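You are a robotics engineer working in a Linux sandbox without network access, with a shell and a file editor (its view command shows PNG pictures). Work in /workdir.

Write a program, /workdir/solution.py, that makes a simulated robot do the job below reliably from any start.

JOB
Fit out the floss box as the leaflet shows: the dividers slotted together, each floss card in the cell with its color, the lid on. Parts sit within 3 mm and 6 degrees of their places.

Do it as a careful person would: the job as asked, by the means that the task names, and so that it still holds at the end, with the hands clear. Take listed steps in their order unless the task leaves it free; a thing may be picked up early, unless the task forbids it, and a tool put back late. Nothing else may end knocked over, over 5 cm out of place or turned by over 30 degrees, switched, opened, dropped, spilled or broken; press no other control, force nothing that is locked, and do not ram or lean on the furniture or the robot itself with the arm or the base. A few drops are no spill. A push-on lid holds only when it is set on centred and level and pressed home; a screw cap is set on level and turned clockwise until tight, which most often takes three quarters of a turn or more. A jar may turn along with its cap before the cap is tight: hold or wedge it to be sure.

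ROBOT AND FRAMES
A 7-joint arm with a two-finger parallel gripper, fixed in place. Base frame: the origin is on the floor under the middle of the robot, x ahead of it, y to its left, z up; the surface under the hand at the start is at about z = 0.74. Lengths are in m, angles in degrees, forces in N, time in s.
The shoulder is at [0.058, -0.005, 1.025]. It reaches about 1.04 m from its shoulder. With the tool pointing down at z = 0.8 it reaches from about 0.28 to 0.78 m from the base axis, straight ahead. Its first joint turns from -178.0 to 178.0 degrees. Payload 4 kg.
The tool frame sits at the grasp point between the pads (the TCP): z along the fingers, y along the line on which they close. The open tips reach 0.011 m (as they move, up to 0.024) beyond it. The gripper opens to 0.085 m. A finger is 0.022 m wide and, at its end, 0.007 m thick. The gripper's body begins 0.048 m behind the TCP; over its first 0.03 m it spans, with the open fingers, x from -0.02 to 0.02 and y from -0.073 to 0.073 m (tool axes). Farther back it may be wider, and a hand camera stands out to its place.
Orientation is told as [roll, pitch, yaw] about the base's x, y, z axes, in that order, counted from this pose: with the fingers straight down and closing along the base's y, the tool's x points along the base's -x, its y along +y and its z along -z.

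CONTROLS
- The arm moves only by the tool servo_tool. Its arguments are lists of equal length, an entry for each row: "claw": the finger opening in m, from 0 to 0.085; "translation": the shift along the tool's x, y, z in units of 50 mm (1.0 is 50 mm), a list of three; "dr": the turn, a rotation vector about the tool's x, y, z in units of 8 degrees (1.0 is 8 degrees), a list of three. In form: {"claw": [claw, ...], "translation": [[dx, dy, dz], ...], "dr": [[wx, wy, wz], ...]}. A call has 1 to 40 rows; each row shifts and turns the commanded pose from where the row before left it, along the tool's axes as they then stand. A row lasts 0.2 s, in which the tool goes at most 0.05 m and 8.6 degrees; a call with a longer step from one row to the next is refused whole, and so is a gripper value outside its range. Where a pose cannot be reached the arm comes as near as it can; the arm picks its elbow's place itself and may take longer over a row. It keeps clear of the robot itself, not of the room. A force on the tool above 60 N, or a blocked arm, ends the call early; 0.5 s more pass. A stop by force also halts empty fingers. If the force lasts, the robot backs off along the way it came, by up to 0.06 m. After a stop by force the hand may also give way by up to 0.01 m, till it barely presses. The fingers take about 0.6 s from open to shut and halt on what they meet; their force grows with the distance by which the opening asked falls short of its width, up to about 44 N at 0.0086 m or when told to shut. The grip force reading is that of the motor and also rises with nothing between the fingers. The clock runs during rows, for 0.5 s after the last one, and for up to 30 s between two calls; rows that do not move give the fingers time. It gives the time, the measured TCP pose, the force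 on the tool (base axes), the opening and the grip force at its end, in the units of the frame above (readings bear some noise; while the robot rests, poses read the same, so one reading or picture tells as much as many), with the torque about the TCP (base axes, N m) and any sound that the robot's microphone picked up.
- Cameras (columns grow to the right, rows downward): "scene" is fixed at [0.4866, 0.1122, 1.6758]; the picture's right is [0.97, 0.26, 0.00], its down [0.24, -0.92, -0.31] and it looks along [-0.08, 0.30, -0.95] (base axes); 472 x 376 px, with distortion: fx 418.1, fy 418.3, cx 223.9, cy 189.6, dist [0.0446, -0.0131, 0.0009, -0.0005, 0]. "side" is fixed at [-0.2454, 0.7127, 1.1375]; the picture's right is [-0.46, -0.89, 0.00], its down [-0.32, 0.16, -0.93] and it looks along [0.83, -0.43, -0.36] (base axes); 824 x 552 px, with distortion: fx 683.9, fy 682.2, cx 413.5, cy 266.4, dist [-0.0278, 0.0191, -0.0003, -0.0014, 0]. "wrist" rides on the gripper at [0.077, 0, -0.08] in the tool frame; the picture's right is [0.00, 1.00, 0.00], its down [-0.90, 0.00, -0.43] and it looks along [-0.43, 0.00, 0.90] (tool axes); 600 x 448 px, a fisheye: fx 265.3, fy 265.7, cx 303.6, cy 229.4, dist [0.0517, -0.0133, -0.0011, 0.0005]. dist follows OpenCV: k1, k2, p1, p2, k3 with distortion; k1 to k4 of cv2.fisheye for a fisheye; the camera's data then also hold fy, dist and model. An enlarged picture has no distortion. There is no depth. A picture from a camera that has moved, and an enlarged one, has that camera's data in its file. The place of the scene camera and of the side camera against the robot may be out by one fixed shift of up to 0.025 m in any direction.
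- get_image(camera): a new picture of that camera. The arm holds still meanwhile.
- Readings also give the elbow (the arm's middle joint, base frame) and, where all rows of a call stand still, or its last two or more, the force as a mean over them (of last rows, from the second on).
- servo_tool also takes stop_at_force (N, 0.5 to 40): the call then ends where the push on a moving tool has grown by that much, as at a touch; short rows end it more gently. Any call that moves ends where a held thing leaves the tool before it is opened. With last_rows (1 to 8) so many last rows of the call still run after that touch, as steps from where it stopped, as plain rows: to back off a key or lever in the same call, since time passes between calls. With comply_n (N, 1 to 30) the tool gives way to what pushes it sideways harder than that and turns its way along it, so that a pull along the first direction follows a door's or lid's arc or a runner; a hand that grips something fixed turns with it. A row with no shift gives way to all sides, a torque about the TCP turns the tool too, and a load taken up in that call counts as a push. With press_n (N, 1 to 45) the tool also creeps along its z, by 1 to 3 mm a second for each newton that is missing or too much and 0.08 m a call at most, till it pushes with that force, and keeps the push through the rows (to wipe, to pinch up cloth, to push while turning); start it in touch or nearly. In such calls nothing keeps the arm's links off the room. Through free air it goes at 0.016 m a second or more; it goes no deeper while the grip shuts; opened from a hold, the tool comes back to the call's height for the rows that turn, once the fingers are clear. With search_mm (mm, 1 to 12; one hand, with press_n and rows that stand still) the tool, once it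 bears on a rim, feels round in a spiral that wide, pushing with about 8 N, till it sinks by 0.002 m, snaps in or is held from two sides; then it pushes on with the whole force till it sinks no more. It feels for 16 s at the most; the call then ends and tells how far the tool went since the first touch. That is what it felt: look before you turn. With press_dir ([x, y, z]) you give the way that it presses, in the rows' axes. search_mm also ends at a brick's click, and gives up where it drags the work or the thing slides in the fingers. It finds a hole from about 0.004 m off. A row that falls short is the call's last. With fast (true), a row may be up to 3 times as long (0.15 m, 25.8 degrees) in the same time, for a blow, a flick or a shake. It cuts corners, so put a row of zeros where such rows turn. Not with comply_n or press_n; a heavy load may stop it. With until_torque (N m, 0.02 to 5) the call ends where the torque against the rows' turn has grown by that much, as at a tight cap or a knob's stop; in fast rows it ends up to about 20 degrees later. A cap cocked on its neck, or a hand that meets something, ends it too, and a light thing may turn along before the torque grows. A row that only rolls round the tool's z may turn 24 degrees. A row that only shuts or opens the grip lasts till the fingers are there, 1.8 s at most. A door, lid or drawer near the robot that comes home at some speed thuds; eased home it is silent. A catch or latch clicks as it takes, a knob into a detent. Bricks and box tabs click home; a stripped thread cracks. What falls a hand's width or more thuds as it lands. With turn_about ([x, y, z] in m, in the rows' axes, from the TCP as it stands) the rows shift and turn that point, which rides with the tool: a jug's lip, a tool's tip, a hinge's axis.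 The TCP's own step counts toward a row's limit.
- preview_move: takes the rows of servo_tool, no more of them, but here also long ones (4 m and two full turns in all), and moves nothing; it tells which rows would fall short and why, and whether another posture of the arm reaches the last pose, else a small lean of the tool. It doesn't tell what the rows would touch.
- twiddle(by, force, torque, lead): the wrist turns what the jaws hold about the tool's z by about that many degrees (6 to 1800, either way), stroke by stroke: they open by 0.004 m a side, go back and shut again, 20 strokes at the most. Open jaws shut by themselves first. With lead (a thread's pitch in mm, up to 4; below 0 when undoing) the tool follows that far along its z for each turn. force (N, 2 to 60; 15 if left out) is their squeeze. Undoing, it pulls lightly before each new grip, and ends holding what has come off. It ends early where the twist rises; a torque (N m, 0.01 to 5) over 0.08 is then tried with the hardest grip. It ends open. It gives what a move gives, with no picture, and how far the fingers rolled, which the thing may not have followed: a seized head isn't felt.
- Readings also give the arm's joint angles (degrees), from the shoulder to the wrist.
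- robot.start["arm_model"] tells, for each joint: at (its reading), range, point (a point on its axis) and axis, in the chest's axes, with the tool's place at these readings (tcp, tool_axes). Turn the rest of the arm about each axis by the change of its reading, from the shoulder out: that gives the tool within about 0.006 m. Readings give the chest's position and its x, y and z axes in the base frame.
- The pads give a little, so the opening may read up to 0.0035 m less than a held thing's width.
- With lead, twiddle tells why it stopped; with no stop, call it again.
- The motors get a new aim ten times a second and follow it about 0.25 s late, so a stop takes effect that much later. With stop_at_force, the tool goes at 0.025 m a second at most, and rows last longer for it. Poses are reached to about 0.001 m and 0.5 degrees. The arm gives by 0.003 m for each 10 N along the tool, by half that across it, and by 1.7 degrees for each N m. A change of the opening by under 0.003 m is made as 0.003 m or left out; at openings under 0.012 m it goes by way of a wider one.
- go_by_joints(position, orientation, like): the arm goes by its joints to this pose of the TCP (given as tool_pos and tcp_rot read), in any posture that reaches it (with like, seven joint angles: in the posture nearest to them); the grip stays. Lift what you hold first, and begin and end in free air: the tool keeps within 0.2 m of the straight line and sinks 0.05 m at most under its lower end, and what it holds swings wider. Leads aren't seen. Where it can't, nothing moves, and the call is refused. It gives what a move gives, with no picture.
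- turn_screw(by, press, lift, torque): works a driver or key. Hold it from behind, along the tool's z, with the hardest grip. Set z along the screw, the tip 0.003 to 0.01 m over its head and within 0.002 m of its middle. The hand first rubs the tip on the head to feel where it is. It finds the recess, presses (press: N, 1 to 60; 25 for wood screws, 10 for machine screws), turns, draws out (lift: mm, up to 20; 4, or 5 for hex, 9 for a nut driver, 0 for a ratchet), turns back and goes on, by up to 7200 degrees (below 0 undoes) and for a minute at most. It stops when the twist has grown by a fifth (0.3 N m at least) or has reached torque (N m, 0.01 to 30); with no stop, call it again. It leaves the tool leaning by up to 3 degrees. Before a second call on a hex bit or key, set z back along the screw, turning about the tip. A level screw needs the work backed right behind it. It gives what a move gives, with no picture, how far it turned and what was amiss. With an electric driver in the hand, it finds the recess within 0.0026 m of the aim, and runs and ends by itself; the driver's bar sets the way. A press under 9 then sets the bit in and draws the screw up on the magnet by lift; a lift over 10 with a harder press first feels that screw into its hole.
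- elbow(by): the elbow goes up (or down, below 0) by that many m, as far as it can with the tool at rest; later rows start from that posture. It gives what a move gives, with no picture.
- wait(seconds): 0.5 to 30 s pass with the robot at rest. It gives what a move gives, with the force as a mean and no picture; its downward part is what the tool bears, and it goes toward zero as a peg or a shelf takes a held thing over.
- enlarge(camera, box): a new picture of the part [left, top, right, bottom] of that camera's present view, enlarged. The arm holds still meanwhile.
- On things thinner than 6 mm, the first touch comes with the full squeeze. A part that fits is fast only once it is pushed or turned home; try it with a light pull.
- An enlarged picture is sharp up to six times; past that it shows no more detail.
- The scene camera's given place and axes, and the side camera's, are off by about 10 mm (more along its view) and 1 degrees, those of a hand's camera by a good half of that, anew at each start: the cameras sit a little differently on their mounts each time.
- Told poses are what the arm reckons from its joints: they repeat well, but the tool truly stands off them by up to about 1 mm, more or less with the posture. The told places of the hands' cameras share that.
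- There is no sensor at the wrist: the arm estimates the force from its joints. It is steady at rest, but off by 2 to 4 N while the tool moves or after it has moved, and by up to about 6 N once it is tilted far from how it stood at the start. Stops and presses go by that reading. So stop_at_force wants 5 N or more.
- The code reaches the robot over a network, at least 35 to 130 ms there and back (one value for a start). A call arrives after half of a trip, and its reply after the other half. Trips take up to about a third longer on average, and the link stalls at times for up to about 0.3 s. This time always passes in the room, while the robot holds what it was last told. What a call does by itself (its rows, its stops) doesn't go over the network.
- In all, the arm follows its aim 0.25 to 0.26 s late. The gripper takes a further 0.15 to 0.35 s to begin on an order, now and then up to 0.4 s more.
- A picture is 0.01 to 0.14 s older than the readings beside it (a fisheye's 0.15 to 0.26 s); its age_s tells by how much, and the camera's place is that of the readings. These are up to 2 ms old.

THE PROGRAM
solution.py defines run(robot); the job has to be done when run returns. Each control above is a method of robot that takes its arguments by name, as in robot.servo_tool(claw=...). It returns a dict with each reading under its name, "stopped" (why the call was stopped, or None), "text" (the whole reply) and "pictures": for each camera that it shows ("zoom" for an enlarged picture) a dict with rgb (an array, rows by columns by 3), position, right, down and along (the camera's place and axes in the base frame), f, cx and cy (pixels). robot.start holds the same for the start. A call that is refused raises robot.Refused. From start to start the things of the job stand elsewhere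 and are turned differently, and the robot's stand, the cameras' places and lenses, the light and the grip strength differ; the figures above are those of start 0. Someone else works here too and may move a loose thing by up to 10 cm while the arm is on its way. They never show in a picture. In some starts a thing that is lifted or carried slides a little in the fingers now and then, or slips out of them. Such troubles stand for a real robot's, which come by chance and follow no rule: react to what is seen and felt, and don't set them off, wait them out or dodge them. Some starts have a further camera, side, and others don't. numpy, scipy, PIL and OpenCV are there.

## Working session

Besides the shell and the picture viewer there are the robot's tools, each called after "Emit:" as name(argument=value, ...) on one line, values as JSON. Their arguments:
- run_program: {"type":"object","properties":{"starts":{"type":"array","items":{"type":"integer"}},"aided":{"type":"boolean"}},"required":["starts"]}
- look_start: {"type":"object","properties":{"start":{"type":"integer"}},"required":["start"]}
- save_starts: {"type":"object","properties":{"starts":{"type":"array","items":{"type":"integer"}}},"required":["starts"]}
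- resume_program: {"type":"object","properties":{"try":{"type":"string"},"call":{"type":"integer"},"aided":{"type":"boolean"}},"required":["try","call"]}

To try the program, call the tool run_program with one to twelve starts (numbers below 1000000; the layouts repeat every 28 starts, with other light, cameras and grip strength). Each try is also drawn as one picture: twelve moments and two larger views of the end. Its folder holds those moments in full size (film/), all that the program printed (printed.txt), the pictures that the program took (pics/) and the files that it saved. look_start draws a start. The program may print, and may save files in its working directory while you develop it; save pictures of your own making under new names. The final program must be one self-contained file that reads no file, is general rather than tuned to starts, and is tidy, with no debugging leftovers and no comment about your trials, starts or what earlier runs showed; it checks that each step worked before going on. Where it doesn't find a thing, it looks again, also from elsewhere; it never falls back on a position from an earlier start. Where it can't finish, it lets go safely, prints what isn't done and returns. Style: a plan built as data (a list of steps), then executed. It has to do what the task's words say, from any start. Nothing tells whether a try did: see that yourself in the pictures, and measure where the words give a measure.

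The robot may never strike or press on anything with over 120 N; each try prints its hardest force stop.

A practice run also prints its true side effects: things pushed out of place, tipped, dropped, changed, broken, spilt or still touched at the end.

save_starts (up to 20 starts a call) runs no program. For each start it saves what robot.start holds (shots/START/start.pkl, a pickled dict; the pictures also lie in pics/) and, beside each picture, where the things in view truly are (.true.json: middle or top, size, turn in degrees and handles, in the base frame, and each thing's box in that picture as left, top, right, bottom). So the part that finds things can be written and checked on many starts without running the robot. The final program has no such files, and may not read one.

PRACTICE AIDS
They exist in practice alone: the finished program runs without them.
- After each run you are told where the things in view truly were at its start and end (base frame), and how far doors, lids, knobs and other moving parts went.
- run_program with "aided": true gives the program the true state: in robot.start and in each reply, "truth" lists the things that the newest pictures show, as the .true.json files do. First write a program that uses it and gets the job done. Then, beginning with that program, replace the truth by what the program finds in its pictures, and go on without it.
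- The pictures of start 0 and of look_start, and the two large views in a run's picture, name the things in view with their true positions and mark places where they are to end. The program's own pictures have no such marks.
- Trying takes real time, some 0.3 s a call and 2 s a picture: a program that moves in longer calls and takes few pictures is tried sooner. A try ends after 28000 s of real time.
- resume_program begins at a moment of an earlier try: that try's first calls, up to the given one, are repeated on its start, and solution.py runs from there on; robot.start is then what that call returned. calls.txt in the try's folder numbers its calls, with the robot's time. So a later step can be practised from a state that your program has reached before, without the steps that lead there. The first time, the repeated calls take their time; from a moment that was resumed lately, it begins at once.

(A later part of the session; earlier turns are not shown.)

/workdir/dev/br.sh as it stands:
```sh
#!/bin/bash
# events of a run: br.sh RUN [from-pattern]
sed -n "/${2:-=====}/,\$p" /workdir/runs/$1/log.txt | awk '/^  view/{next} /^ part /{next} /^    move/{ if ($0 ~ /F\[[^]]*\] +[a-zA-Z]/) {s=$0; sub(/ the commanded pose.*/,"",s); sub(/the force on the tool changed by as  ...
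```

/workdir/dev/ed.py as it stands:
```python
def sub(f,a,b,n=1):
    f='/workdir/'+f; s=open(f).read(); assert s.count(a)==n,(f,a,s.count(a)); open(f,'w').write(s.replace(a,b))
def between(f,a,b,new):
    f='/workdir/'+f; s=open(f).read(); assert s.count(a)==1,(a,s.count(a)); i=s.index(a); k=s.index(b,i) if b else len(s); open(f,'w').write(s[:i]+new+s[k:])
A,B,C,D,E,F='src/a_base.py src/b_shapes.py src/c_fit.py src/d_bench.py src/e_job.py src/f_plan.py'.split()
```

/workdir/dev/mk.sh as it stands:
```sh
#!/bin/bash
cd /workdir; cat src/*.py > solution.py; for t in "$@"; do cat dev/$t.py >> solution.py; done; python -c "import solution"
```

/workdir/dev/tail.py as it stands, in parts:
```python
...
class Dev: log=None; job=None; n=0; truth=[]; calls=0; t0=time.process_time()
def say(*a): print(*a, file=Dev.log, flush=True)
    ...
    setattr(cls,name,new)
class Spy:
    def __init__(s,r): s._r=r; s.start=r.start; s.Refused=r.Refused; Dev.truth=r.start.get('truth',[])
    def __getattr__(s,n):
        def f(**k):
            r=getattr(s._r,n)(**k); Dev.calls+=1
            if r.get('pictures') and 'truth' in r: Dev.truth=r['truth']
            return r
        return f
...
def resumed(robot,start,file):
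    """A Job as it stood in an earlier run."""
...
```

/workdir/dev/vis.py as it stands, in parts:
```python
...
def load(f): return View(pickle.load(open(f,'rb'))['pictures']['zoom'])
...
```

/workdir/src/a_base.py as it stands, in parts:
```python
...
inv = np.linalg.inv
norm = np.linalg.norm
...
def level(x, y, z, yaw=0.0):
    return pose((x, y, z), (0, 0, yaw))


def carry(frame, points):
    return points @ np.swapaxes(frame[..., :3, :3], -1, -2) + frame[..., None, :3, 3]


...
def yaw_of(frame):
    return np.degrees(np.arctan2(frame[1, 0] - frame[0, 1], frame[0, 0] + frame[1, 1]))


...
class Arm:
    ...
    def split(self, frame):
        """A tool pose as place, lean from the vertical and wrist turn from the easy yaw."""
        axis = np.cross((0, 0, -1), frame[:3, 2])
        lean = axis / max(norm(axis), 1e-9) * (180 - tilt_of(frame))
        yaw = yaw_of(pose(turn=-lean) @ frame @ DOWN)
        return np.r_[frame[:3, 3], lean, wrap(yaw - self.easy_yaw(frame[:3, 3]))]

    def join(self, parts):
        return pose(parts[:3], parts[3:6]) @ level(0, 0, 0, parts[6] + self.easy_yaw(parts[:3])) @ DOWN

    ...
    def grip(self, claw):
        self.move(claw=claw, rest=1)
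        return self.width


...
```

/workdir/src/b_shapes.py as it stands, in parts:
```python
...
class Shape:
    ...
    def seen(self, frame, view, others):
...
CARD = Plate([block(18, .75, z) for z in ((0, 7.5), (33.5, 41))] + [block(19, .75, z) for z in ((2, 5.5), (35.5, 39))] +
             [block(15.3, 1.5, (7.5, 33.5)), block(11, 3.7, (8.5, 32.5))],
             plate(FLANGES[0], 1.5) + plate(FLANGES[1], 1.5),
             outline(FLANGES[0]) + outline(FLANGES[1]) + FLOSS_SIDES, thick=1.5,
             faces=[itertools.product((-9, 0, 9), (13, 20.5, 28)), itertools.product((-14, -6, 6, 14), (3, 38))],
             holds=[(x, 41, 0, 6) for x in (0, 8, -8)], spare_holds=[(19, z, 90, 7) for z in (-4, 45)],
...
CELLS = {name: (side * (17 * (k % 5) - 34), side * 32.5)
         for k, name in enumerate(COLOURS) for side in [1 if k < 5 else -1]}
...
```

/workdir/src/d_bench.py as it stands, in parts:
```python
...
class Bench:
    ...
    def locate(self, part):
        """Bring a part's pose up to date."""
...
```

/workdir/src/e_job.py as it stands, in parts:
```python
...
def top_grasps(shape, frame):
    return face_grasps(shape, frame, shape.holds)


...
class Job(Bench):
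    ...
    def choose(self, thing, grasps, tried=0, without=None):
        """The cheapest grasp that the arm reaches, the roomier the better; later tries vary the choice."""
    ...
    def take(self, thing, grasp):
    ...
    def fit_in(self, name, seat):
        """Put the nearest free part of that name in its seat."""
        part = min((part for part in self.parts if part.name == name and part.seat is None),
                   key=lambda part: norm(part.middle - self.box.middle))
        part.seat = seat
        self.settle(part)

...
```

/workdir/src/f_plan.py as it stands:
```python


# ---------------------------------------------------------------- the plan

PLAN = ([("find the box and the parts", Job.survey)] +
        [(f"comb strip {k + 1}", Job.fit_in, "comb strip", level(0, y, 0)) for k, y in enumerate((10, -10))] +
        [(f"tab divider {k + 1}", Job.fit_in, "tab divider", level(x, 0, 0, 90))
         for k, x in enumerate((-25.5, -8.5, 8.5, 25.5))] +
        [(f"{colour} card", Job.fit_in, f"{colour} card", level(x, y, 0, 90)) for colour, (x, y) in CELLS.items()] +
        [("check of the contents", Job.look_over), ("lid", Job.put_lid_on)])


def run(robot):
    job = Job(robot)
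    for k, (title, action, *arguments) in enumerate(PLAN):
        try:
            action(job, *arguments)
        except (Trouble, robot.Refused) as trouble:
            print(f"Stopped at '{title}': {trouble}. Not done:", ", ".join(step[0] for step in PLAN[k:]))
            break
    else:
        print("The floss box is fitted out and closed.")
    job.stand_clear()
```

```bash
cd /workdir && dev/br.sh 024_start0 | cut -c1-170 | tail -70
```

```text
 take blue card w1.5 lean 0 cost 1 claw 16 scoop False
 sits blue card True [0.6 0.3]
===== purple card call 226 cpu 33
 take purple card w1.5 lean 0 cost 1 claw 16 scoop False
 sits purple card True [0.5 0.4]
===== pink card call 242 cpu 35
 take pink card w1.5 lean 0 cost 0 claw 16 scoop False
 sits pink card True [0.7 0.7]
===== grey card call 258 cpu 37
 take grey card w1.5 lean 0 cost 1 claw 16 scoop False
 sits grey card True [1.  0.5]
===== black card call 274 cpu 38
 take black card w1.5 lean 0 cost 1 claw 16 scoop False
 sits black card True [0.6 0.4]
===== check of the contents call 290 cpu 40
 sits comb strip True [0.3 0.1]
 sits comb strip True [0.4 1.1]
 sits tab divider False [0.5 4.5]
 take tab divider w4 lean 0 cost 28 claw 10 scoop True
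 sits tab divider True [0.7 0.4]
 sits tab divider True [0.6 0.1]
 sits tab divider True [0.9 2. ]
 sits tab divider True [0.3 0.3]
 sits red card False [2.8 6.5]
 take red card w1.5 lean 0 cost 32 claw 10 scoop True
 move c317 t490.9 [534.  493.4 813.1] [-0.   0.1  0.  -0.4] e[-0.5  0.6  4.9] w10.0 j[17 76 -7] F[-0.4, -0.9, 3.5] stopped in row 6: touch
TROUBLE something is in the fingers' way
 sits red card False [5.9 1.6]
 push red card call 321
Traceback (most recent call last):
  File "solution.py", line 1502, in run
    try: _run(Spy(robot))
         ~~~~^^^^^^^^^^^^
  File "solution.py", line 1423, in run
    action(job, *arguments)
    ~~~~~~^^^^^^^^^^^^^^^^^
  File "solution.py", line 1496, in g
    say('=====',title,'call',Dev.calls,f'cpu {time.process_time()-Dev.t0:.0f}'); pickle.dump(state(),open(f's{Dev.calls}.pkl','wb')); return getattr(j,f.__name__)(*a
                                                                                                                                             ~~~~~~~~~~~~~~~~~~~~~^^^
  File "solution.py", line 1373, in look_over
    self.persist(lambda tried: all([self.settle(part) for part in self.parts]), 4)
    ~~~~~~~~~~~~^^^^^^^^^^^^^^^^^^^^^^^^^^^^^^^^^^^^^^^^^^^^^^^^^^^^^^^^^^^^^^^^^^
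  File "solution.py", line 1325, in persist
    if action(tried):
       ~~~~~~^^^^^^^
  File "solution.py", line 1373, in <lambda>
    self.persist(lambda tried: all([self.settle(part) for part in self.parts]), 4)
                                    ~~~~~~~~~~~^^^^^^
  File "solution.py", line 1362, in settle
    self.persist(attempt, 9)
    ~~~~~~~~~~~~^^^^^^^^^^^^
  File "solution.py", line 1325, in persist
    if action(tried):
       ~~~~~~^^^^^^^
  File "solution.py", line 1358, in attempt
    self.push(part, used.count(self.push))
    ~~~~~~~~~^^^^^^^^^^^^^^^^^^^^^^^^^^^^^
  File "solution.py", line 1446, in new
    r=old(self,*a,**k)
  File "solution.py", line 1291, in push
    for cost, tool, way in pushes(shape, part.pose):
                           ~~~~~~^^^^^^^^^^^^^^^^^^
  File "solution.py", line 1119, in pushes
    rear = points[points[:, 0] < points[:, 0].min() + 1.5]
                                 ~~~~~~~~~~~~~~~~^^
ValueError: zero-size array to reduction operation minimum which has no identity

END cpu 51
```

View /workdir/runs/024_start0/film.png

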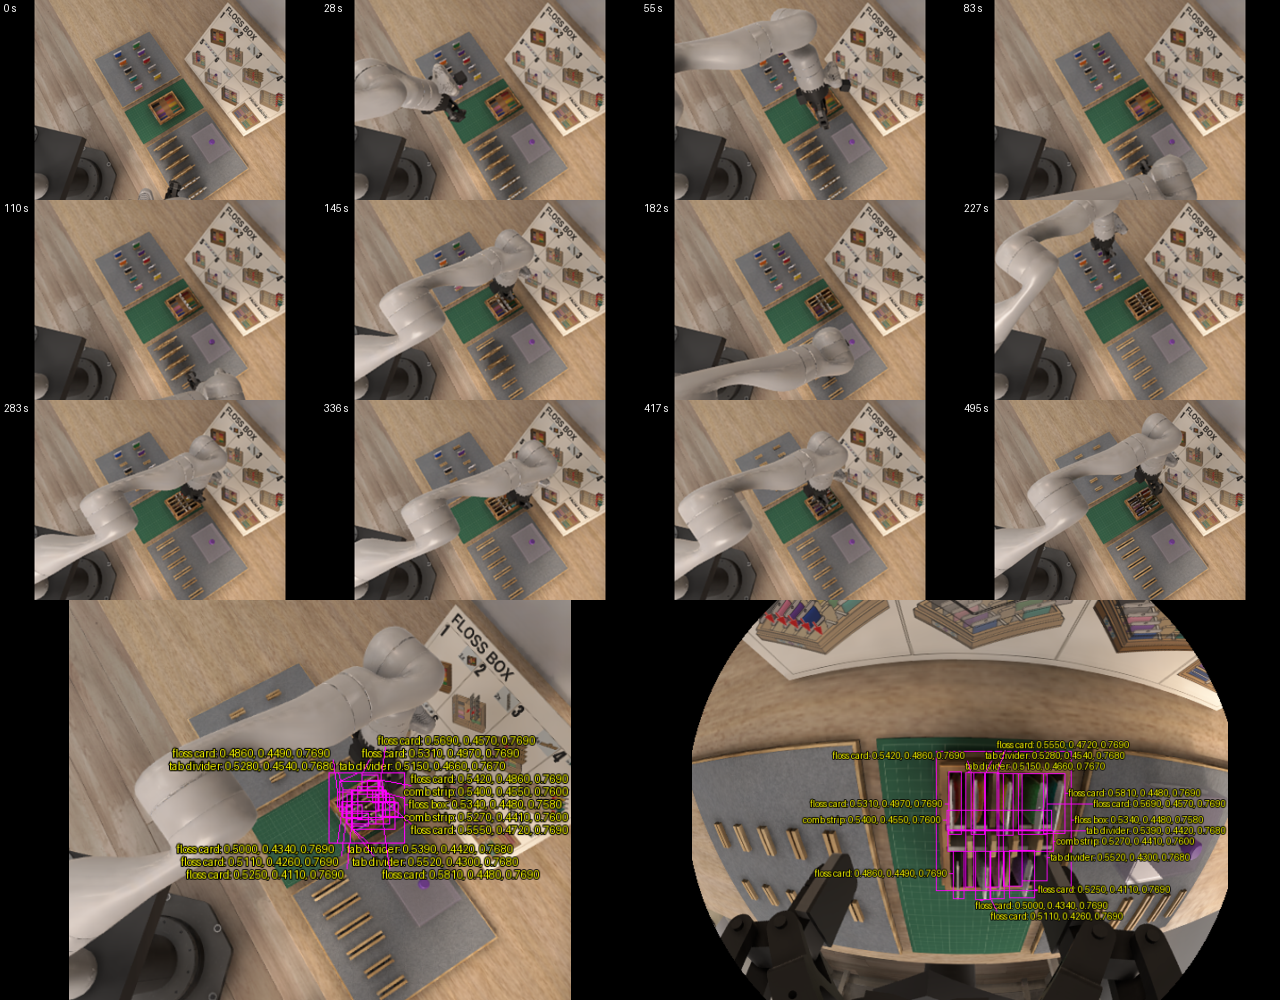

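```bash
cd /workdir && sed -n '/check of the contents/,/Traceback/p' runs/024_start0/log.txt | cut -c1-200 | grep -v "refit box" | tail -48; grep -E "^ sits .* True" runs/024_start0/log.txt | head -16 | tr '\n' ';'
```

```text
  refit comb strip v[83] q0.95 True [539.8 455.2 748.2] y135.7 t1.1 d[0.2 0.1 0. ][ 0.5 -0.  -0.5] ERR[-0.1  0.3  0.2] ty-44.0 tt0
 sits comb strip True [0.4 1.1]
    move c295 t459.9 [530.9 447.3 852.6] [0.1 0.1 0.  2.1] e[ 1.  -0.1 -1. ] w85.2 j[18 74 -7] F[-1.6, -0.2, 2.1]  
  view 84 call 296
  refit tab divider v[84] q0.79 True [540.  441.5 748.2] y-134.1 t4.5 d[0.3 1.4 0.1][ 4.2 -0.   0.2] ERR[-0.1 -0.4 -0.8] ty-44.0 tt4
 sits tab divider False [0.5 4.5]
 take tab divider w4 lean 0 cost 28 claw 10 scoop True
    move c297 t465.7 [538.2 443.4 827.5] [-0.   0.1  0.   2.7] e[ 0.3 -0.2 -0.1] w9.5 j[18 71 -6] F[0.4, -2.4, 1.9]  
    move c298 t467.5 [538.2 443.7 805. ] [-0.   0.1  0.   2.6] e[ 0.3  0.1 -0.6] w9.5 j[19 69 -6] F[-2.1, -1.0, 3.2]  
    move c299 t468.5 [539.2 442.8 805. ] [-0.   0.1  0.   2.8] e[ 0.2  0.2 -0.6] w9.5 j[19 69 -6] F[-2.3, -1.4, 2.0]  
    move c300 t469.6 [539.2 442.8 804.9] [-0.   0.1  0.   2.8] e w4.1 j[19 69 -6] F[-2.1, -1.5, 2.3]  
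    move c301 t470.8 [539.3 441.7 809.8] [-0.   0.1  0.   2.8] e[ 0.3 -0.3  0.5] w4.1 j[18 69 -6] F[-0.6, -1.9, 0.9]  
    move c302 t472.2 [539.4 441.8 806. ] [-0.   0.1  0.   2.8] e[ 0.4 -0.2 -0.3] w4.1 j[19 69 -6] F[-1.0, -2.3, 3.3]  
    move c303 t473.4 [539.5 441.8 806.1] [-0.   0.1  0.   2.8] e w8.0 j[18 69 -6] F[-1.3, -2.3, 3.5]  
    move c304 t474.8 [539.7 442.  822.4] [-0.   0.1  0.   2.8] e[ 0.7 -0.   0.1] w8.0 j[18 70 -6] F[-1.5, -1.1, 1.0]  
    move c305 t475.8 [538.9 441.7 828.1] [-0.   0.1  0.   2.8] e[-0.1 -0.3 -0.1] w8.0 j[18 71 -6] F[-0.6, -1.0, 0.3]  
    move c306 t477.4 [529.4 446.1 853.7] [0.1 0.  0.  2.1] e[ 0.  -0.4  0.1] w85.2 j[18 73 -6] F[-0.2, -0.3, 1.2]  
  view 85 call 307
  refit tab divider v[85] q0.93 True [539.8 441.3 748.2] y-134.2 t0.4 d[0.3 0.8 0. ][ 0.4 -0.   0.1] ERR[-0.3  0.4 -0.8] ty-44.0 tt1
 sits tab divider True [0.7 0.4]
    move c308 t479.1 [518.1 458.7 853.9] [0.1 0.  0.  1.1] e[ 0.7 -0.2  0.3] w85.2 j[18 73 -7] F[0.3, -0.8, 0.7]  
  view 86 call 309
  refit tab divider v[86] q0.82 True [527.5 453.4 748.2] y-134.1 t0.0 d[0.2 1.2 0. ][ 0.4 -0.  -0.3] ERR[-0.5 -0.6  0.2] ty-44.0 tt0
 sits tab divider True [0.6 0.1]
    move c310 t480.8 [541.8 434.6 854. ] [0.1 0.  0.  4. ] e[-0.1 -0.   0.4] w85.2 j[18 73 -4] F[-1.3, -2.0, 1.4]  
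  view 87 call 311
  refit tab divider v[87] q0.68 True [551.3 430.3 748.2] y-134.1 t2.0 d[0.  0.1 0. ][-2.5 -0.  -0.1] ERR[-0.2 -0.2 -0.8] ty-44.0 tt3
 sits tab divider True [0.9 2. ]
    move c312 t482.6 [504.8 470.2 853.3] [ 0.1  0.   0.  -0.5] e[ 0.1  0.2 -0.3] w85.2 j[17 73 -9] F[-0.2, -1.6, 0.7]  
  view 88 call 313
  refit tab divider v[88] q0.82 True [514.5 465.6 748.2] y-134.0 t0.3 d[0.1 0.1 0. ][-0.1 -0.  -0. ] ERR[-0.5  0.6 -0.8] ty-44.0 tt1
 sits tab divider True [0.3 0.3]
    move c314 t484.4 [521.2 500.1 855. ] [ 0.1  0.   0.  -1.2] e[-0.6  0.1 -0.1] w85.2 j[17 80 -7] F[-0.7, -1.5, 2.3]  
  view 89 call 315
  refit red card v[89] q0.88 True [532.2 495.  748.3] y-134.1 t6.5 d[0.  0.3 0.2][-7.1 -0.  -0.2] ERR[-0.1 -0.6 -0.3] ty-44.0 tt7
 sits red card False [2.8 6.5]
 take red card w1.5 lean 0 cost 32 claw 10 scoop True
    move c316 t489.1 [534.3 493.  829.7] [-0.   0.1  0.  -0.4] e[-0.2  0.2 -0.5] w10.0 j[17 78 -7] F[-0.2, -1.3, 0.2]  
    move c317 t490.9 [534.  493.4 813.1] [-0.   0.1  0.  -0.4] e[-0.5  0.6  4.9] w10.0 j[17 76 -7] F[-0.4, -0.9, 3.5] stopped in row 6: the force on the tool changed by as much as was asked; the comma
TROUBLE something is in the fingers' way
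    move c318 t492.1 [534.  493.3 813.5] [-0.   0.1  0.  -0.4] e w18.0 j[17 76 -7] F[0.0, -1.2, 2.6]  
    move c319 t493.7 [534.5 493.4 828.7] [ 0.1  0.1  0.  -0.4] e[ 0.5 -0.  -0.4] w18.0 j[17 78 -7] F[-0.8, -1.6, 0.1]  
    move c320 t495.4 [525.1 497.9 855.1] [ 0.1 -0.1  0.  -1.2] e[ 0.9  0.1 -0. ] w85.2 j[17 80 -7] F[-0.3, -0.3, 2.2]  
  view 90 call 321
  refit red card v[90] q0.69 True [536.1 491.9 747.9] y-132.7 t0.7 d[-0.3  5.2  0.1][ 5.8 -0.   1.5] ERR[ 5.2 -5.3 -0.6] ty-44.0 tt6
 sits red card False [5.9 1.6]
 push red card call 321
Traceback (most recent call last):
```

```bash
cd /workdir && cat > dev/hist.py <<'E'
# true tilt and sideways offset of the parts in the box over a run
exec(open('/workdir/dev/lib.py').read())
run=sys.argv[1]; d=glob.glob(f'/workdir/runs/{run}*')[0]
n=max(int(f.split('/v')[-1][:-4]) for f in glob.glob(d+'/v*.pkl'))
seats=[('c',0,10),('c',0,-10)]+[('d',x,0) for x in (-25.5,-8.5,8.5,25.5)]+[(k[:2],*v) for k,v in CELLS.items()]
print('    ',' '.join(f'{s[0]:>7}' for s in seats)); last=None
for k in range(int(sys.argv[2]) if len(sys.argv)>2 else 1,n+1):
    e=pickle.load(open(f'{d}/v{k}.pkl','rb')); T=e['truth']; box=e['state']['box']
    b=[t for t in T if t['name']=='floss box']
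    if box is None or not b: continue
    B=level(*np.multiply(b[0]['centre'],1000),yaw_of(box)); row=[];key=[]
    for s in seats:
        nm={'c':'comb strip','d':'tab divider'}.get(s[0],'floss card')
        c=[(carry(inv(B),np.multiply([t['centre']],1000))[0][:2]-s[1:],t) for t in T if t['name']==nm and t['centre'][2]<0.773]
        c=[x for x in c if norm(x[0])<7]
        row.append(f"{c[0][0][1 if s[0]=='c' else 0]:+.1f}/{c[0][1].get('tilt',0):<2.0f}" if c else '       '); key.append(c[0][1].get('tilt',0) if c else None)
    if key!=last: print(f'{k:4}',' '.join(row))
    last=key
E
python dev/hist.py 024_start0; python - <<'E'
import pickle
e=pickle.load(open('/workdir/runs/024_start0/v90.pkl','rb')); print(e['truth'][0]); print([t for t in e['truth'] if 'card' in t['name']][0])
E
```

```text
           c       c       d       d       d       d      re      or      ye      gr      te      bl      pu      pi      gr      bl
   2                                                                                                                                
  21 -0.1/0                                                                                                                         
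  25 -0.1/0  +0.1/0                                                                                                                 
  29 -0.1/0  +0.1/0  +0.7/0                                                                                                         
  33 -0.1/0  +0.1/0  +0.7/0  +0.0/0                                                                                                 
  37 +0.6/0  +0.1/0  -0.7/0  +0.0/4  -0.7/0                                                                                         
  41 -0.1/0  -0.6/0  -0.7/0  -0.7/3  -0.7/5  -0.7/0                                                                                 
  45 -0.1/0  -0.6/0  -0.7/0  -0.7/3  -0.7/5  -0.7/0  -0.9/0                                                                         
  49 -0.1/0  -0.6/0  -0.7/0  +0.0/3  -0.7/4  -0.7/0  +2.0/7  +0.6/0                                                                 
  53 -0.1/0  -0.6/0  -0.7/0  +0.0/3  -0.7/4  -0.7/0  +1.9/7  -2.3/7  -1.7/0                                                         
  57 -0.1/0  -0.6/0  -0.7/0  +0.0/3  -0.7/4  -0.7/0  +1.9/7  -2.4/7  -1.7/0  -0.4/0                                                 
  61 -0.1/0  -0.6/0  -0.7/0  -0.7/3  -0.7/5  -0.7/0  +1.9/7  -2.4/7  -1.7/0  -3.2/7  -0.4/0                                         
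  69 -0.1/0  -0.6/0  -0.7/0  -0.7/3  -0.7/5  -0.7/0  +1.9/7  -2.3/7  -1.7/0  -3.1/7  -0.3/0          -0.5/0                         
  73 -0.1/0  -0.6/0  -0.7/0  -0.7/3  -0.7/5  -0.7/0  +1.9/7  -2.4/7  -1.7/0  -3.1/7  -0.3/0          -3.3/7  -1.1/0                 
  77 -0.1/0  -0.6/0  -0.7/0  -0.7/3  -1.4/4  -0.7/0  +1.9/7  -2.4/7  -1.7/0  -3.1/7  -0.3/0          -3.3/7  -1.1/0  -0.4/0         
  81 -0.8/0  -0.6/0  -0.7/0  -0.7/2  -1.4/4  -0.7/0  +2.0/7  -2.3/7  -1.6/0  -3.1/7  -0.3/0          -3.4/7  -1.2/0  +1.6/5  -1.2/0 
  85 -0.1/0  -0.6/0  +0.0/1  +0.0/0  +0.7/1  -0.0/3  +1.9/7  -2.4/6  -1.7/0  +2.5/9  -0.3/0          +2.4/10 -1.1/0  +2.4/8  -1.1/0 
  90 -0.8/0  +0.1/0  -0.7/0  +0.0/1  -0.7/3  -0.0/1  -2.3/6  -3.7/10 -1.6/0  +1.8/8  -0.3/0          +2.3/8  -1.2/0  +2.4/7  -1.1/0 
{'name': 'floss box', 'centre': [0.534, 0.448, 0.758], 'size': [0.1, 0.122, 0.03], 'yaw': -44.0, 'tilt': 0, 'foot_top_z': [0.743, 0.772]}
{'name': 'floss card', 'centre': [0.531, 0.497, 0.769], 'size': [0.008, 0.038, 0.041], 'yaw': -44.0, 'tilt': 6, 'foot_top_z': [0.748, 0.79]}
```

```bash
cd /workdir && sed -n '/===== red card/,/===== yellow/p' runs/024_start0/log.txt | cut -c1-190 | grep -v "refit box"; sed -n '140,150p' runs/024_start0/calls.txt | cut -c1-250
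```

```text
===== red card call 130 cpu 24
    move c131 t224.7 [326.6 606.6 857.1] [ -0.1   0.1   0.  -21.4] e[-0.3 -1.1 -0. ] w85.2 j[ 18  77 -29] F[-2.2, 0.2, 2.5]  
  view 42 call 132
  refit red card v[42] q0.98 True [336.5 603.  750.2] y-135.0 t0.1 d[0.1 0.1 0. ][ 0.1 -0.   0.1] ERR[-0.5 -1.   0.7] ty-45.0 tt0
 sits red card False [222.8   0.7]
 take red card w1.5 lean 0 cost 1 claw 16 scoop False
    move c133 t226.7 [336.2 603.  831. ] [ -0.2   0.1   0.  -20.5] e[-0.3 -0.   0. ] w15.6 j[ 18  74 -29] F[0.0, -1.0, 3.3]  
    move c134 t228.4 [335.8 603.1 809.3] [ -0.2   0.1   0.  -20.5] e[-0.7  0.1  0.3] w15.6 j[ 18  71 -29] F[1.3, -1.1, 1.4]  
    move c135 t229.8 [335.8 603.  809.1] [ -0.2   0.1   0.  -20.5] e w1.5 j[ 18  71 -29] F[1.2, -1.3, 1.7]  
    move c136 t233.4 [531.7 495.6 850.8] [-0.   0.   0.  -0.7] e[ 0.2  0.4 -0.2] w1.5 j[20 81 -8] F[-2.1, -0.6, 0.7]  
  view 43 call 137
  view 44 call 138
  refit red card v[44] q0.82 True [531.9 496.  790.3] y-134.1 t0.1 d[-0.4 -0.2 -1.7][ 0.1 -0.   0. ] ERR[-0.1 -0.9 -1.2] ty-44.0 tt0
    move c139 t235.2 [531.8 494.9 852.8] [-0.   0.   0.  -0.6] e[0.3 0.5 0.1] w1.5 j[20 81 -7] F[-1.6, -0.8, -0.2]  
    move c140 t238.2 [531.1 494.7 811.6] [-0.   0.   0.  -0.7] e[-0.4  0.3 -0.7] w1.5 j[20 76 -8] F[0.2, -0.2, 3.2]  
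    move c141 t239.5 [531.3 494.9 809.1] [-0.   0.   0.  -0.7] e[-0.2  0.5 -0.2] w1.5 j[20 76 -8] F[-0.3, -0.4, 2.8]  
    move c142 t240.9 [531.3 494.9 809.3] [-0.   0.   0.  -0.7] e w5.6 j[20 76 -8] F[-0.1, -0.4, 2.6]  
    move c143 t242.3 [531.4 494.7 825.2] [-0.   0.   0.  -0.6] e[-0.1  0.3 -0.1] w5.6 j[20 78 -8] F[-0.5, -1.2, 1.0]  
    move c144 t243.3 [531.7 494.6 827.8] [-0.   0.   0.  -0.6] e[ 0.2  0.2 -0.3] w5.6 j[19 78 -8] F[0.3, -0.8, 0.9]  
    move c145 t245.0 [521.7 500.  854.4] [ 0.1  0.1  0.  -1.4] e[-0.3  0.6 -0.7] w85.2 j[19 80 -8] F[-1.2, -0.2, 1.3]  
  view 45 call 146
  refit red card v[45] q0.97 True [531.8 495.4 748.2] y-134.0 t0.6 d[-0.6  0.2  0. ][ 0.6 -0.   0.2] ERR[-0.3 -0.5 -0.3] ty-44.0 tt0
 sits red card True [0.6 0.6]
===== orange card call 146 cpu 25
    move c147 t248.1 [227.4 572.4 857.4] [  0.1   0.1   0.  -28.8] e[ 0.  -0.6  0.4] w85.2 j[ 18  65 -40] F[-0.8, -1.3, 0.5]  
  view 46 call 148
  refit orange card v[46] q0.93 True [236.9 568.5 750.1] y-135.0 t0.1 d[-0.  -0.1  0. ][0.1 0.  0.1] ERR[-0.1 -0.5  0.6] ty-45.0 tt0
 sits orange card False [318.3   0.9]
 take orange card w1.5 lean 0 cost 1 claw 16 scoop False
    move c149 t250.0 [236.5 568.5 830.2] [ -0.1   0.1   0.  -27.6] e[-0.3 -0.  -0.6] w15.6 j[ 18  62 -39] F[-0.6, -0.7, 0.5]  
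    move c150 t251.8 [236.8 568.  809. ] [ -0.1   0.1   0.  -27.6] e[-0.  -0.5  0.2] w15.6 j[ 18  60 -40] F[-0.5, -1.6, 2.0]  
    move c151 t253.2 [236.8 568.1 809.1] [ -0.1   0.1   0.  -27.6] e w1.5 j[ 18  60 -40] F[-0.5, -1.8, 2.0]  
    move c152 t257.5 [543.6 483.4 854.5] [-0.   0.   0.   0.9] e[0.1 0.2 0.5] w1.5 j[19 81 -6] F[0.1, -1.2, 0.4]  
  view 47 call 153
  view 48 call 154
  refit orange card v[48] q0.88 True [543.6 483.7 794.4] y-133.9 t0.2 d[-0.2 -0.2 -1.3][ 0.  -0.2  0. ] ERR[-0.4 -0.2 -0.1] ty-44.0 tt0
    move c155 t259.1 [543.8 482.4 855.6] [0.1 0.1 0.  1. ] e[ 0.2 -0.2  0.3] w1.5 j[19 81 -6] F[0.4, -0.2, 0.5]  
    move c156 t262.1 [543.7 482.6 810.6] [-0.   0.   0.   0.9] e[ 0.1 -0.  -1.3] w1.5 j[19 76 -6] F[-0.1, -0.1, 2.2]  
    move c157 t263.4 [543.9 482.8 808.2] [-0.  0.  0.  1.] e[ 0.3  0.2 -0.7] w1.5 j[19 75 -6] F[0.5, -0.4, 1.8]  
    move c158 t264.9 [543.9 482.7 807.5] [0.1 0.1 0.  1. ] e w5.6 j[19 75 -6] F[0.3, -0.2, 2.7]  
    move c159 t266.3 [543.5 483.3 823.6] [0.1 0.1 0.  0.9] e[-0.   0.7 -1.3] w5.6 j[19 77 -6] F[0.1, -1.2, -0.1]  
    move c160 t267.2 [543.7 483.2 827.3] [-0.  0.  0.  1.] e[ 0.2  0.6 -0.8] w5.6 j[19 78 -6] F[-0.7, -0.1, 0.4]  
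    move c161 t268.9 [533.7 488.2 854.5] [0.1 0.  0.  0.1] e[-0.3  0.7 -0.6] w85.2 j[18 80 -6] F[-1.1, 0.4, 0.0]  
  view 49 call 162
  refit orange card v[49] q0.96 True [544.5 483.1 748.2] y-133.9 t0.7 d[-0.5  0.8  0. ][ 0.7 -0.   0.4] ERR[-0.6  0.3 -0.3] ty-44.0 tt0
 sits orange card True [0.7 0.8]
===== yellow card call 162 cpu 27
140 238.2 s servo_tool
141 239.5 s servo_tool
142 240.9 s servo_tool
143 242.3 s servo_tool
144 243.3 s servo_tool
145 245.0 s servo_tool
146 245.0 s enlarge
147 248.1 s servo_tool
148 248.1 s enlarge
149 250.0 s servo_tool
150 251.8 s servo_tool
```

```bash
cd /workdir && python - <<'E'
exec(open('dev/ed.py').read())
sub('dev/tail.py','''            if r.get('pictures') and 'truth' in r: Dev.truth=r['truth']
''','''            if r.get('truth'): Dev.truth=r['truth']; watch(n,r)
''')
sub('dev/tail.py','''class Spy:''','''def watch(n,r):
    j=Dev.job
    if not (j and j.box): return
    seats=[('c1',0,10),('c2',0,-10)]+[(f'd{k+1}',x,0) for k,x in enumerate((-25.5,-8.5,8.5,25.5))]+[(k[:3],*v) for k,v in CELLS.items()]
    b=[t for t in r['truth'] if t['name']=='floss box']
    if not b: return
    B=level(*np.multiply(b[0]['centre'],1000),yaw_of(j.box.pose)); out=[]; seen=Dev.__dict__.get('seen') or {}
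    for s in seats:
        nm='comb strip' if s[0] in('c1','c2') else 'tab divider' if s[0][0]=='d' else 'floss card'
        c=[(carry(inv(B),np.multiply([t['centre']],1000))[0][:2]-s[1:],t) for t in r['truth'] if t['name']==nm and t['centre'][2]<0.773]
        c=[x for x in c if norm(x[0])<7]
        if c and abs(c[0][1]['tilt']-seen.get(s[0],0))>=2:
            seen[s[0]]=c[0][1]['tilt']; out.append(f"{s[0]} {c[0][0][1 if nm[0]=='c' else 0]:+.1f}/{c[0][1]['tilt']}")
    Dev.seen=seen
    if out: say(f'  TILT c{Dev.calls} {n}',*out)
class Spy:''')
E
cat > dev/x3.py <<'E'
def run(robot):
    j=resumed(robot,0,'024_start0/s146.pkl')
    try:
        for c in ('orange','yellow','green','teal'):
            say('=====',c); j.fit_in(f'{c} card',level(*CELLS[c],0,90))
    except Exception: say(traceback.format_exc())
E
dev/mk.sh tail x3
```

```text
(no output)
```

Emit:
resume_program(try="024_start0", call=146, aided=true)

```text
start 0: the program ran to its end; ended at 398 s after 107 calls; force stops 0; side effects: none; picture: runs/025_start0/film.png
truly, at the start (base frame, m): floss box middle [0.47, 0.414, 0.758], turned -45.0 degrees; comb strip middle [0.619, 0.145, 0.762], turned 45.0 degrees; comb strip middle [0.649, 0.115, 0.762], turned 45.0 degrees; tab divider middle [0.499, 0.265, 0.769], turned -45.0 degrees; tab divider middle [0.529, 0.235, 0.769], turned -45.0 degrees; tab divider middle [0.558, 0.205, 0.769], turned -45.0 degrees; tab divider middle [0.588, 0.176, 0.769], turned -45.0 degrees; floss card middle [0.337, 0.604, 0.77], turned -45.0 degrees; floss card middle [0.237, 0.569, 0.77], turned -45.0 degrees; floss card middle [0.402, 0.538, 0.77], turned -45.0 degrees; floss card middle [0.272, 0.669, 0.77], turned -45.0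 degrees; floss card middle [0.302, 0.504, 0.77], turned -45.0 degrees; floss card middle [0.27, 0.536, 0.77], turned -45.0 degrees; floss card middle [0.369, 0.571, 0.77], turned -45.0 degrees; floss card middle [0.335, 0.471, 0.77], turned -45.0 degrees; floss card middle [0.304, 0.636, 0.77], turned -45.0 degrees
truly, at the end (base frame, m): floss box middle [0.534, 0.448, 0.758], turned -44.0 degrees; comb strip middle [0.541, 0.455, 0.76], turned -44.0 degrees; comb strip middle [0.526, 0.441, 0.76], turned -44.0 degrees; tab divider middle [0.515, 0.466, 0.767], turned -44.0 degrees; tab divider middle [0.527, 0.454, 0.768], turned -44.0 degrees; tab divider middle [0.54, 0.443, 0.768], turned -44.0 degrees; tab divider middle [0.552, 0.431, 0.767], turned -44.0 degrees; floss card middle [0.532, 0.496, 0.769], turned -44.0 degrees; floss card middle [0.543, 0.485, 0.769], turned -44.0 degrees; floss card middle [0.555, 0.473, 0.769], turned -44.0 degrees; floss card middle [0.566, 0.461, 0.769], turned -44.0 degrees; floss card middle [0.582, 0.446, 0.769], turned -44.0 degrees; floss card middle [0.27, 0.536, 0.77], turned -45.0 degrees; floss card middle [0.369, 0.571, 0.77], turned -45.0 degrees; floss card middle [0.335, 0.471, 0.77], turned -45.0 degrees; floss card middle [0.304, 0.636, 0.77], turned -45.0 degrees
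```

```bash
cd /workdir && grep -E -A1 "TILT|=====" runs/025_start0/log.txt | grep -v "^--" | cut -c1-150; grep -E "^ sits" runs/025_start0/log.txt
```

```text
===== orange
  TILT c1 servo_tool d2 -0.7/3 d3 -0.7/5
    move c1 t247.9 [227.3 572.3 857.4] [ -0.1  -0.1  -0.  -29. ] e[-0.1 -0.7  0.4] w85.2 j[ 18  66 -40] F[-1.4, -0.4, -1.0]  
===== yellow
    move c17 t270.7 [391.9 542.8 857.3] [  0.1   0.    0.  -13.5] e[ 0.2 -0.1  0.4] w85.2 j[ 19  72 -23] F[-1.3, -1.0, 0.7]  
  TILT c28 servo_tool yel -1.7/3
    move c28 t285.4 [555.7 470.9 809.6] [ 0.2 -0.2  0.   2. ] e w6.0 j[19 75 -5] F[-1.7, -1.3, 1.2]  
  TILT c29 servo_tool yel -3.1/8
    move c29 t287.0 [555.3 471.8 825.9] [ 0.3 -0.3  0.   1.9] e[-0.2  0.9  1. ] w6.0 j[18 77 -5] F[-0.5, -0.6, -0.3]  
  TILT c36 servo_tool ora +1.9/5 yel -1.7/4
    move c36 t297.4 [554.5 473.7 808.8] [-0.1  0.1  0.   1.7] e w1.5 j[20 76 -6] F[-1.2, -0.9, 2.6]  
  TILT c38 servo_tool yel +0.4/2
    move c38 t299.9 [556.2 471.3 808.8] [-0.1  0.1  0.   2. ] e[ 0.1 -0.  -0.1] w1.5 j[20 76 -6] F[-2.1, -0.6, 2.2]  
  TILT c39 servo_tool ora -2.3/7 yel +1.9/0
    move c39 t301.3 [556.3 471.3 809. ] [-0.1  0.1  0.   2. ] e w5.6 j[20 76 -6] F[-2.1, -0.5, 2.3]  
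===== green
    move c44 t308.6 [261.7 672.  857.5] [ -0.1  -0.1  -0.  -28.2] e[-0.4 -0.5  0.4] w85.2 j[ 17  87 -32] F[0.3, -2.2, 1.2]  
  TILT c55 servo_tool yel -3.1/12 gre -2.4/3
    move c55 t325.2 [567.7 460.1 808.3] [-0.   0.1  0.   3.3] e w6.0 j[18 76 -3] F[-0.6, -1.6, 0.9]  
  TILT c56 servo_tool gre +1.8/8
    move c56 t326.6 [567.4 460.  824.3] [-0.   0.1  0.   3.3] e[-0.5  0.6  0.5] w6.0 j[18 78 -3] F[-0.1, 0.3, -0.4]  
  TILT c64 servo_tool gre -1.0/0
    move c64 t336.8 [567.9 459.3 807.9] [ 0.4 -0.1  0.   3.4] e[ 0.1 -0.2  0.1] w1.5 j[20 75 -4] F[0.5, -0.3, 0.0]  
===== teal
    move c70 t345.1 [292.3 508.1 856.7] [ -0.1   0.3   0.  -20.8] e[ 0.2 -0.1 -0.3] w85.2 j[ 18  61 -34] F[0.0, -3.2, 3.4]  
  TILT c81 servo_tool gre -2.4/7 tea +0.4/3
    move c81 t361.6 [580.2 447.8 808.5] [ 0.6 -0.1  0.   4.7] e w5.3 j[18 75 -2] F[-1.9, -1.1, 1.4]  
  TILT c82 servo_tool tea -2.5/5
    move c82 t363.2 [580.  447.7 824.8] [ 0.6 -0.2  0.   4.7] e[0.  0.3 1. ] w5.3 j[18 77 -2] F[-1.3, -1.8, 0.9]  
  TILT c91 servo_tool tea +0.4/3
    move c91 t375.5 [580.2 447.8 810. ] [0.1 0.1 0.  4.8] e[-0.   0.1 -0.2] w1.5 j[20 76 -2] F[0.1, 0.1, 2.6]  
  TILT c92 servo_tool tea +1.1/0
    move c92 t376.8 [580.1 447.8 810.2] [0.1 0.  0.  4.8] e w5.3 j[20 76 -2] F[-0.1, 0.4, 2.6]  
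  TILT c93 servo_tool tea -2.4/11
    move c93 t378.3 [580.4 447.9 826.9] [0.1 0.  0.  4.8] e[0.2 0.2 0.7] w5.3 j[19 78 -2] F[-0.7, -1.3, -0.1]  
  TILT c100 servo_tool tea -1.1/5
    move c100 t389.4 [578.7 449.5 809.5] [0.1 0.2 0.  4.2] e w1.5 j[19 76 -3] F[-0.2, 2.1, 2.3]  
  TILT c103 servo_tool tea +1.8/0
    move c103 t393.7 [580.4 447.7 810.3] [-0.   0.3  0.   4.9] e w6.0 j[19 77 -2] F[0.3, -0.7, 1.3]  
    say('=====',c); j.fit_in(f'{c} card',level(*CELLS[c],0,90))
                    ~~~~~~~~^^^^^^^^^^^^^^^^^^^^^^^^^^^^^^^^^^^
 sits orange card False [318.    0.8]
 sits orange card True [0.3 0.5]
 sits yellow card False [168.1   0.7]
 sits yellow card False [3.1 7.8]
 sits yellow card True [1.7 0.7]
 sits green card False [362.4   0.7]
 sits green card False [2.2 7.8]
 sits green card True [0.  0.5]
 sits teal card False [284.    0.8]
 sits teal card False [2.6 3.4]
 sits teal card False [ 2.3 10.4]
 sits teal card False [2.5 1.2]
```

```bash
cd /workdir && cat dev/x1.py | head -40; ls -la dev/x2.py; head -30 dev/x2.py; ls runs | head -60 | tr '\n' ' '
```

```text
def run(robot):
    j=resumed(robot,7,'014_start7/s136.pkl'); part=j.parts[6]; a=j.arm; out={}
    for k in range(48):
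        h=(-0.3,0.5,1.2,2.2)[k%4]
        try:
            j.locate(part)
            g=j.choose(part,face_grasps(CARD,part.pose)); j.take(part,g)
            seat=j.handy(CARD,j.box.pose@part.seat,j.hold,0); T=seat@inv(j.hold)
            j.move(raised(T,4),step=3); j.move(raised(T,h),step=1.5); z=a.tool[2,3]-T[2,3]
            j.let_go(); part.pose=seat; j.locate(part)
            m=misfit(part,j.box.pose@part.seat); out.setdefault(h,[]).append(f'{z:.1f}:{m[0]:.1f}/{m[1]:.0f}')
        except Trouble as e: print(e); break
    for h in out: print(h,*out[h])
-rw-r--r-- 1 agent agent 971 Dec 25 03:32 dev/x2.py
def run(robot):
    j=resumed(robot,1,'021_start1/v17.pkl'); part=j.parts[1]; a=j.arm
    def tr():
        j.look(part.middle,80,200,[{}]); t=min((x for x in Dev.truth if x['name']=='comb strip'),key=lambda x:norm(np.multiply(x['centre'],1000)-part.middle)); print(t['centre'],t['yaw'],t['tilt']); return np.multiply(t['centre'],1000)
    m=tr(); way=part.pose[:3,0]*np.sign(part.pose[:3,0]@m); way[2]=0; side=np.array([-way[1],way[0],0])
    for d,F in ((way*40,6),(way*45,12),(side*25,10)):
        T=level(*(m+(0,0,2)),yaw_of(level(0,0,0,43.5))+180)@DOWN@pose((0,0,-tip_of(0)))
        j.travel(raised(T,15),claw=0); print(a.move(raised(T,-4),step=3,stop_at_force=6,rest=1),(a.tool-T)[:3,3],a.reading['wrist_force'])
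        print(a.move(pose(d)@a.aim,step=4,rest=1,press_n=F),(a.tool-T)[:3,3],a.reading['wrist_force'],a.reading['text'][:300]); a.aim=a.tool
        a.move(raised(a.aim,20),step=6); part.pose=pose(d)@part.pose; n=tr(); print('moved',n-m,'of',d); m=n
002_start1 004_start0 005_start0 006_start0 007_start0 008_start0 009_start0 009_start1 009_start5 009_start7 010_start0 010_start1 010_start10 010_start15 010_start18 010_start9 011_start2 011_start3 012_start10 012_start13 012_start17 012_start2 012_start22 012_start25 012_start3 012_start4 012_start5 012_start6 012_start7 012_start8 013_start7 014_start7 015_start7 016_start7 017_start5 017_start7 018_start7 019_start5 019_start7 020_start7 021_start1 021_start7 022_start1 023_start1 023_start7 024_start0 025_start0 
```

```bash
cd /workdir && cat > dev/x4.py <<'E'
def run(robot):
    j=resumed(robot,0,'024_start0/s146.pkl'); a=j.arm
    part=[p for p in j.parts if p.name=='orange card'][0]
    Z=[0,0,0]
    def trace(label,claws):
        r=robot.servo_tool(claw=[c/1000 for c in claws],translation=[[0,0,0.002*(-1)**k] for k in range(len(claws))],dr=[Z]*len(claws)); t0=r['time']; o=[f"{1000*r['gripper_width']:.1f}"]
        for k in range(7):
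            r=robot.get_image(camera='scene') if k<6 else robot.wait(seconds=0.5)
            o.append(f"{r['time']-t0:.2f}:{1000*r['gripper_width']:.1f}")
        say(label,claws,*o)
    j.locate(part); g=j.choose(part,top_grasps(CARD,part.pose)); j.take(part,g)
    for tgt in ([3.2],[4.6],[5.5],[5.5],[8],[12],[2.0],[1,5]):
        trace('held',tgt); a.grip(0)
    for first in (1.0,0.5):
        a.grip(5); a.grip(first); say('light',first,a.width,a.reading['gripper_force']); trace('light',[4.5])
E
dev/mk.sh tail x4
```

```text
(no output)
```

Emit:
resume_program(try="024_start0", call=146, aided=true)

```text
start 0: the program crashed; ended at 254 s after 7 calls; force stops 0; side effects: floss orange is still touched; picture: runs/026_start0/film.png
truly, at the start (base frame, m): floss box middle [0.47, 0.414, 0.758], turned -45.0 degrees; comb strip middle [0.619, 0.145, 0.762], turned 45.0 degrees; comb strip middle [0.649, 0.115, 0.762], turned 45.0 degrees; tab divider middle [0.499, 0.265, 0.769], turned -45.0 degrees; tab divider middle [0.529, 0.235, 0.769], turned -45.0 degrees; tab divider middle [0.558, 0.205, 0.769], turned -45.0 degrees; tab divider middle [0.588, 0.176, 0.769], turned -45.0 degrees; floss card middle [0.337, 0.604, 0.77], turned -45.0 degrees; floss card middle [0.237, 0.569, 0.77], turned -45.0 degrees; floss card middle [0.402, 0.538, 0.77], turned -45.0 degrees; floss card middle [0.272, 0.669, 0.77], turned -45.0 degrees; floss card middle [0.302, 0.504, 0.77], turned -45.0 degrees; floss card middle [0.27, 0.536, 0.77], turned -45.0 degrees; floss card middle [0.369, 0.571, 0.77], turned -45.0 degrees; floss card middle [0.335, 0.471, 0.77], turned -45.0 degrees; floss card middle [0.304, 0.636, 0.77], turned -45.0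 degrees
truly, at the end (base frame, m): floss box middle [0.534, 0.448, 0.758], turned -44.0 degrees; comb strip middle [0.54, 0.456, 0.76], turned -44.0 degrees; comb strip middle [0.526, 0.441, 0.76], turned -44.0 degrees; tab divider middle [0.515, 0.466, 0.767], turned -44.0 degrees; tab divider middle [0.527, 0.454, 0.768], turned -44.0 degrees; tab divider middle [0.54, 0.443, 0.768], turned -44.0 degrees; tab divider middle [0.552, 0.431, 0.767], turned -44.0 degrees; floss card middle [0.532, 0.496, 0.769], turned -44.0 degrees; floss card middle [0.237, 0.569, 0.77], turned -45.0 degrees; floss card middle [0.402, 0.538, 0.77], turned -45.0 degrees; floss card middle [0.272, 0.669, 0.77], turned -45.0 degrees; floss card middle [0.302, 0.504, 0.77], turned -45.0 degrees; floss card middle [0.27, 0.536, 0.77], turned -45.0 degrees; floss card middle [0.369, 0.571, 0.77], turned -45.0 degrees; floss card middle [0.335, 0.471, 0.77], turned -45.0 degrees; floss card middle [0.304, 0.636, 0.77], turned -45.0 degrees
Traceback (most recent call last):
  File "solution.py", line 1546, in run
    trace('held',tgt); a.grip(0)
    ~~~~~^^^^^^^^^^^^
  File "solution.py", line 1542, in trace
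    o.append(f"{r['time']-t0:.2f}:{1000*r['gripper_width']:.1f}")
                ~^^^^^^^^
KeyError: 'time'
```

```bash
cd /workdir && grep -E "^held|^light|Error" runs/026_start0/log.txt
```

```text
(no output)
```

```bash
cd /workdir && cat > dev/x4.py <<'E'
def run(robot):
    j=resumed(robot,0,'024_start0/s146.pkl'); a=j.arm
    part=[p for p in j.parts if p.name=='orange card'][0]
    Z=[0,0,0]
    def trace(label,c,prep):
        o=[]
        for n in (1,1,1,1,1,1,2,2,2,3,3,4,6):
            prep(); t=a.reading['time']
            r=robot.servo_tool(claw=[c/1000]*n,translation=[[0,0,0.004*(-1)**(k+len(o))] for k in range(n)],dr=[Z]*n); o.append(f"{r['time']-t:.2f}:{1000*r['gripper_width']:.1f}")
        say(label,c,*o)
    j.locate(part); g=j.choose(part,top_grasps(CARD,part.pose)); j.take(part,g)
    for tgt in (2.0,3.2,4.6,5.5,8,12):
        trace('held',tgt,lambda:a.grip(0))
    a.grip(6); a.grip(1); say('light',a.width,a.reading['gripper_force'])
    trace('light',4.6,lambda:(a.grip(6),a.grip(1)))
    a.grip(6); a.grip(0); say('light',a.width,a.reading['gripper_force'],a.reading['text'])
E
dev/mk.sh tail x4
```

```text
(no output)
```

Emit:
resume_program(try="024_start0", call=146, aided=true)

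```text
start 0: the program ran to its end; ended at 501 s after 204 calls; force stops 0; side effects: floss orange is still touched; picture: runs/027_start0/film.png
truly, at the start (base frame, m): floss box middle [0.47, 0.414, 0.758], turned -45.0 degrees; comb strip middle [0.619, 0.145, 0.762], turned 45.0 degrees; comb strip middle [0.649, 0.115, 0.762], turned 45.0 degrees; tab divider middle [0.499, 0.265, 0.769], turned -45.0 degrees; tab divider middle [0.529, 0.235, 0.769], turned -45.0 degrees; tab divider middle [0.558, 0.205, 0.769], turned -45.0 degrees; tab divider middle [0.588, 0.176, 0.769], turned -45.0 degrees; floss card middle [0.337, 0.604, 0.77], turned -45.0 degrees; floss card middle [0.237, 0.569, 0.77], turned -45.0 degrees; floss card middle [0.402, 0.538, 0.77], turned -45.0 degrees; floss card middle [0.272, 0.669, 0.77], turned -45.0 degrees; floss card middle [0.302, 0.504, 0.77], turned -45.0 degrees; floss card middle [0.27, 0.536, 0.77], turned -45.0 degrees; floss card middle [0.369, 0.571, 0.77], turned -45.0 degrees; floss card middle [0.335, 0.471, 0.77], turned -45.0 degrees; floss card middle [0.304, 0.636, 0.77], turned -45.0 degrees
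truly, at the end (base frame, m): floss box middle [0.534, 0.448, 0.758], turned -44.0 degrees; comb strip middle [0.54, 0.456, 0.76], turned -44.0 degrees; comb strip middle [0.526, 0.441, 0.76], turned -44.0 degrees; tab divider middle [0.515, 0.466, 0.767], turned -44.0 degrees; tab divider middle [0.527, 0.454, 0.768], turned -44.0 degrees; tab divider middle [0.54, 0.443, 0.768], turned -44.0 degrees; tab divider middle [0.552, 0.431, 0.767], turned -44.0 degrees; floss card middle [0.532, 0.496, 0.769], turned -44.0 degrees; floss card middle [0.238, 0.569, 0.771], turned -45.0 degrees; floss card middle [0.402, 0.538, 0.77], turned -45.0 degrees; floss card middle [0.272, 0.669, 0.77], turned -45.0 degrees; floss card middle [0.302, 0.504, 0.77], turned -45.0 degrees; floss card middle [0.27, 0.536, 0.77], turned -45.0 degrees; floss card middle [0.37, 0.571, 0.77], turned -45.0 degrees; floss card middle [0.335, 0.471, 0.77], turned -45.0 degrees; floss card middle [0.304, 0.636, 0.77], turned -45.0 degrees
```

```bash
cd /workdir && grep -E -A12 "^held|^light|Error" runs/027_start0/log.txt | grep -v "^    move\|^--" | cut -c1-250
```

```text
held 2.0 1.20:1.5 1.20:1.5 1.30:1.5 1.30:1.5 1.20:1.5 1.30:1.5 1.00:1.5 0.90:1.5 0.90:1.5 1.20:1.5 1.20:1.5 1.30:1.5 1.80:1.5
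held 3.2 1.30:1.5 1.40:1.5 1.20:1.5 1.30:1.5 1.30:1.5 1.20:1.5 1.00:1.5 1.00:1.5 1.40:1.5 1.10:1.5 1.20:1.5 1.40:1.5 1.70:1.5
held 4.6 1.30:1.5 1.30:1.5 1.20:1.5 1.30:1.5 1.30:1.5 1.20:1.5 0.90:1.5 1.50:1.5 1.40:1.5 1.20:1.5 1.20:1.5 1.40:1.5 1.70:1.5
held 5.5 1.40:5.6 1.50:6.0 1.40:4.8 1.40:5.6 1.50:6.0 1.40:5.6 1.50:5.6 1.60:5.6 1.50:6.0 1.60:6.0 1.60:5.6 1.40:5.6 1.80:5.6
held 8 1.20:8.0 1.30:8.0 1.30:8.0 1.30:8.0 1.30:8.0 1.20:8.0 1.50:8.0 1.50:8.0 1.40:8.0 1.10:8.0 1.20:8.0 1.40:8.0 1.70:8.0
held 12 1.20:12.1 1.20:12.1 1.10:12.1 1.20:12.1 1.20:12.1 1.20:12.1 1.10:12.1 1.40:12.1 1.40:12.1 1.50:12.1 1.60:12.1 1.60:12.1 2.10:12.1
light 1.5 37.2
light 4.6 1.30:1.5 1.20:1.5 1.30:1.5 1.20:1.5 1.30:1.5 1.30:1.5 1.40:1.5 1.50:1.5 1.40:1.5 1.20:1.5 1.20:1.5 1.40:1.5 1.80:1.5
light 1.5 37.6 time: 501.3
tool_pos: [0.2372, 0.5685, 0.8088]
tcp_rot: [0.1, 0.0, -134.9]
wrist_force: [-0.3, -0.3, 0.4]
mean force: [-0.06, -0.26, 0.32]
moment: [0.22, 0.28, 0.09]
gripper_width: 0.0015
gripper_force: 37.6
joint angles: [62.8, 53.6, -20.1, 70.1, 18.8, 59.5, -39.8]
elbow: [0.2189, 0.297, 1.2761]
joints allow a turn about the tool's z of: [180.0, -240.0]
chest position: [0.0002, -0.0001, 1.0247]
chest axes: [[1.0, 0.0, 0.0], [0.0, 1.0, 0.0], [0.0, 0.0, 1.0]]
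```

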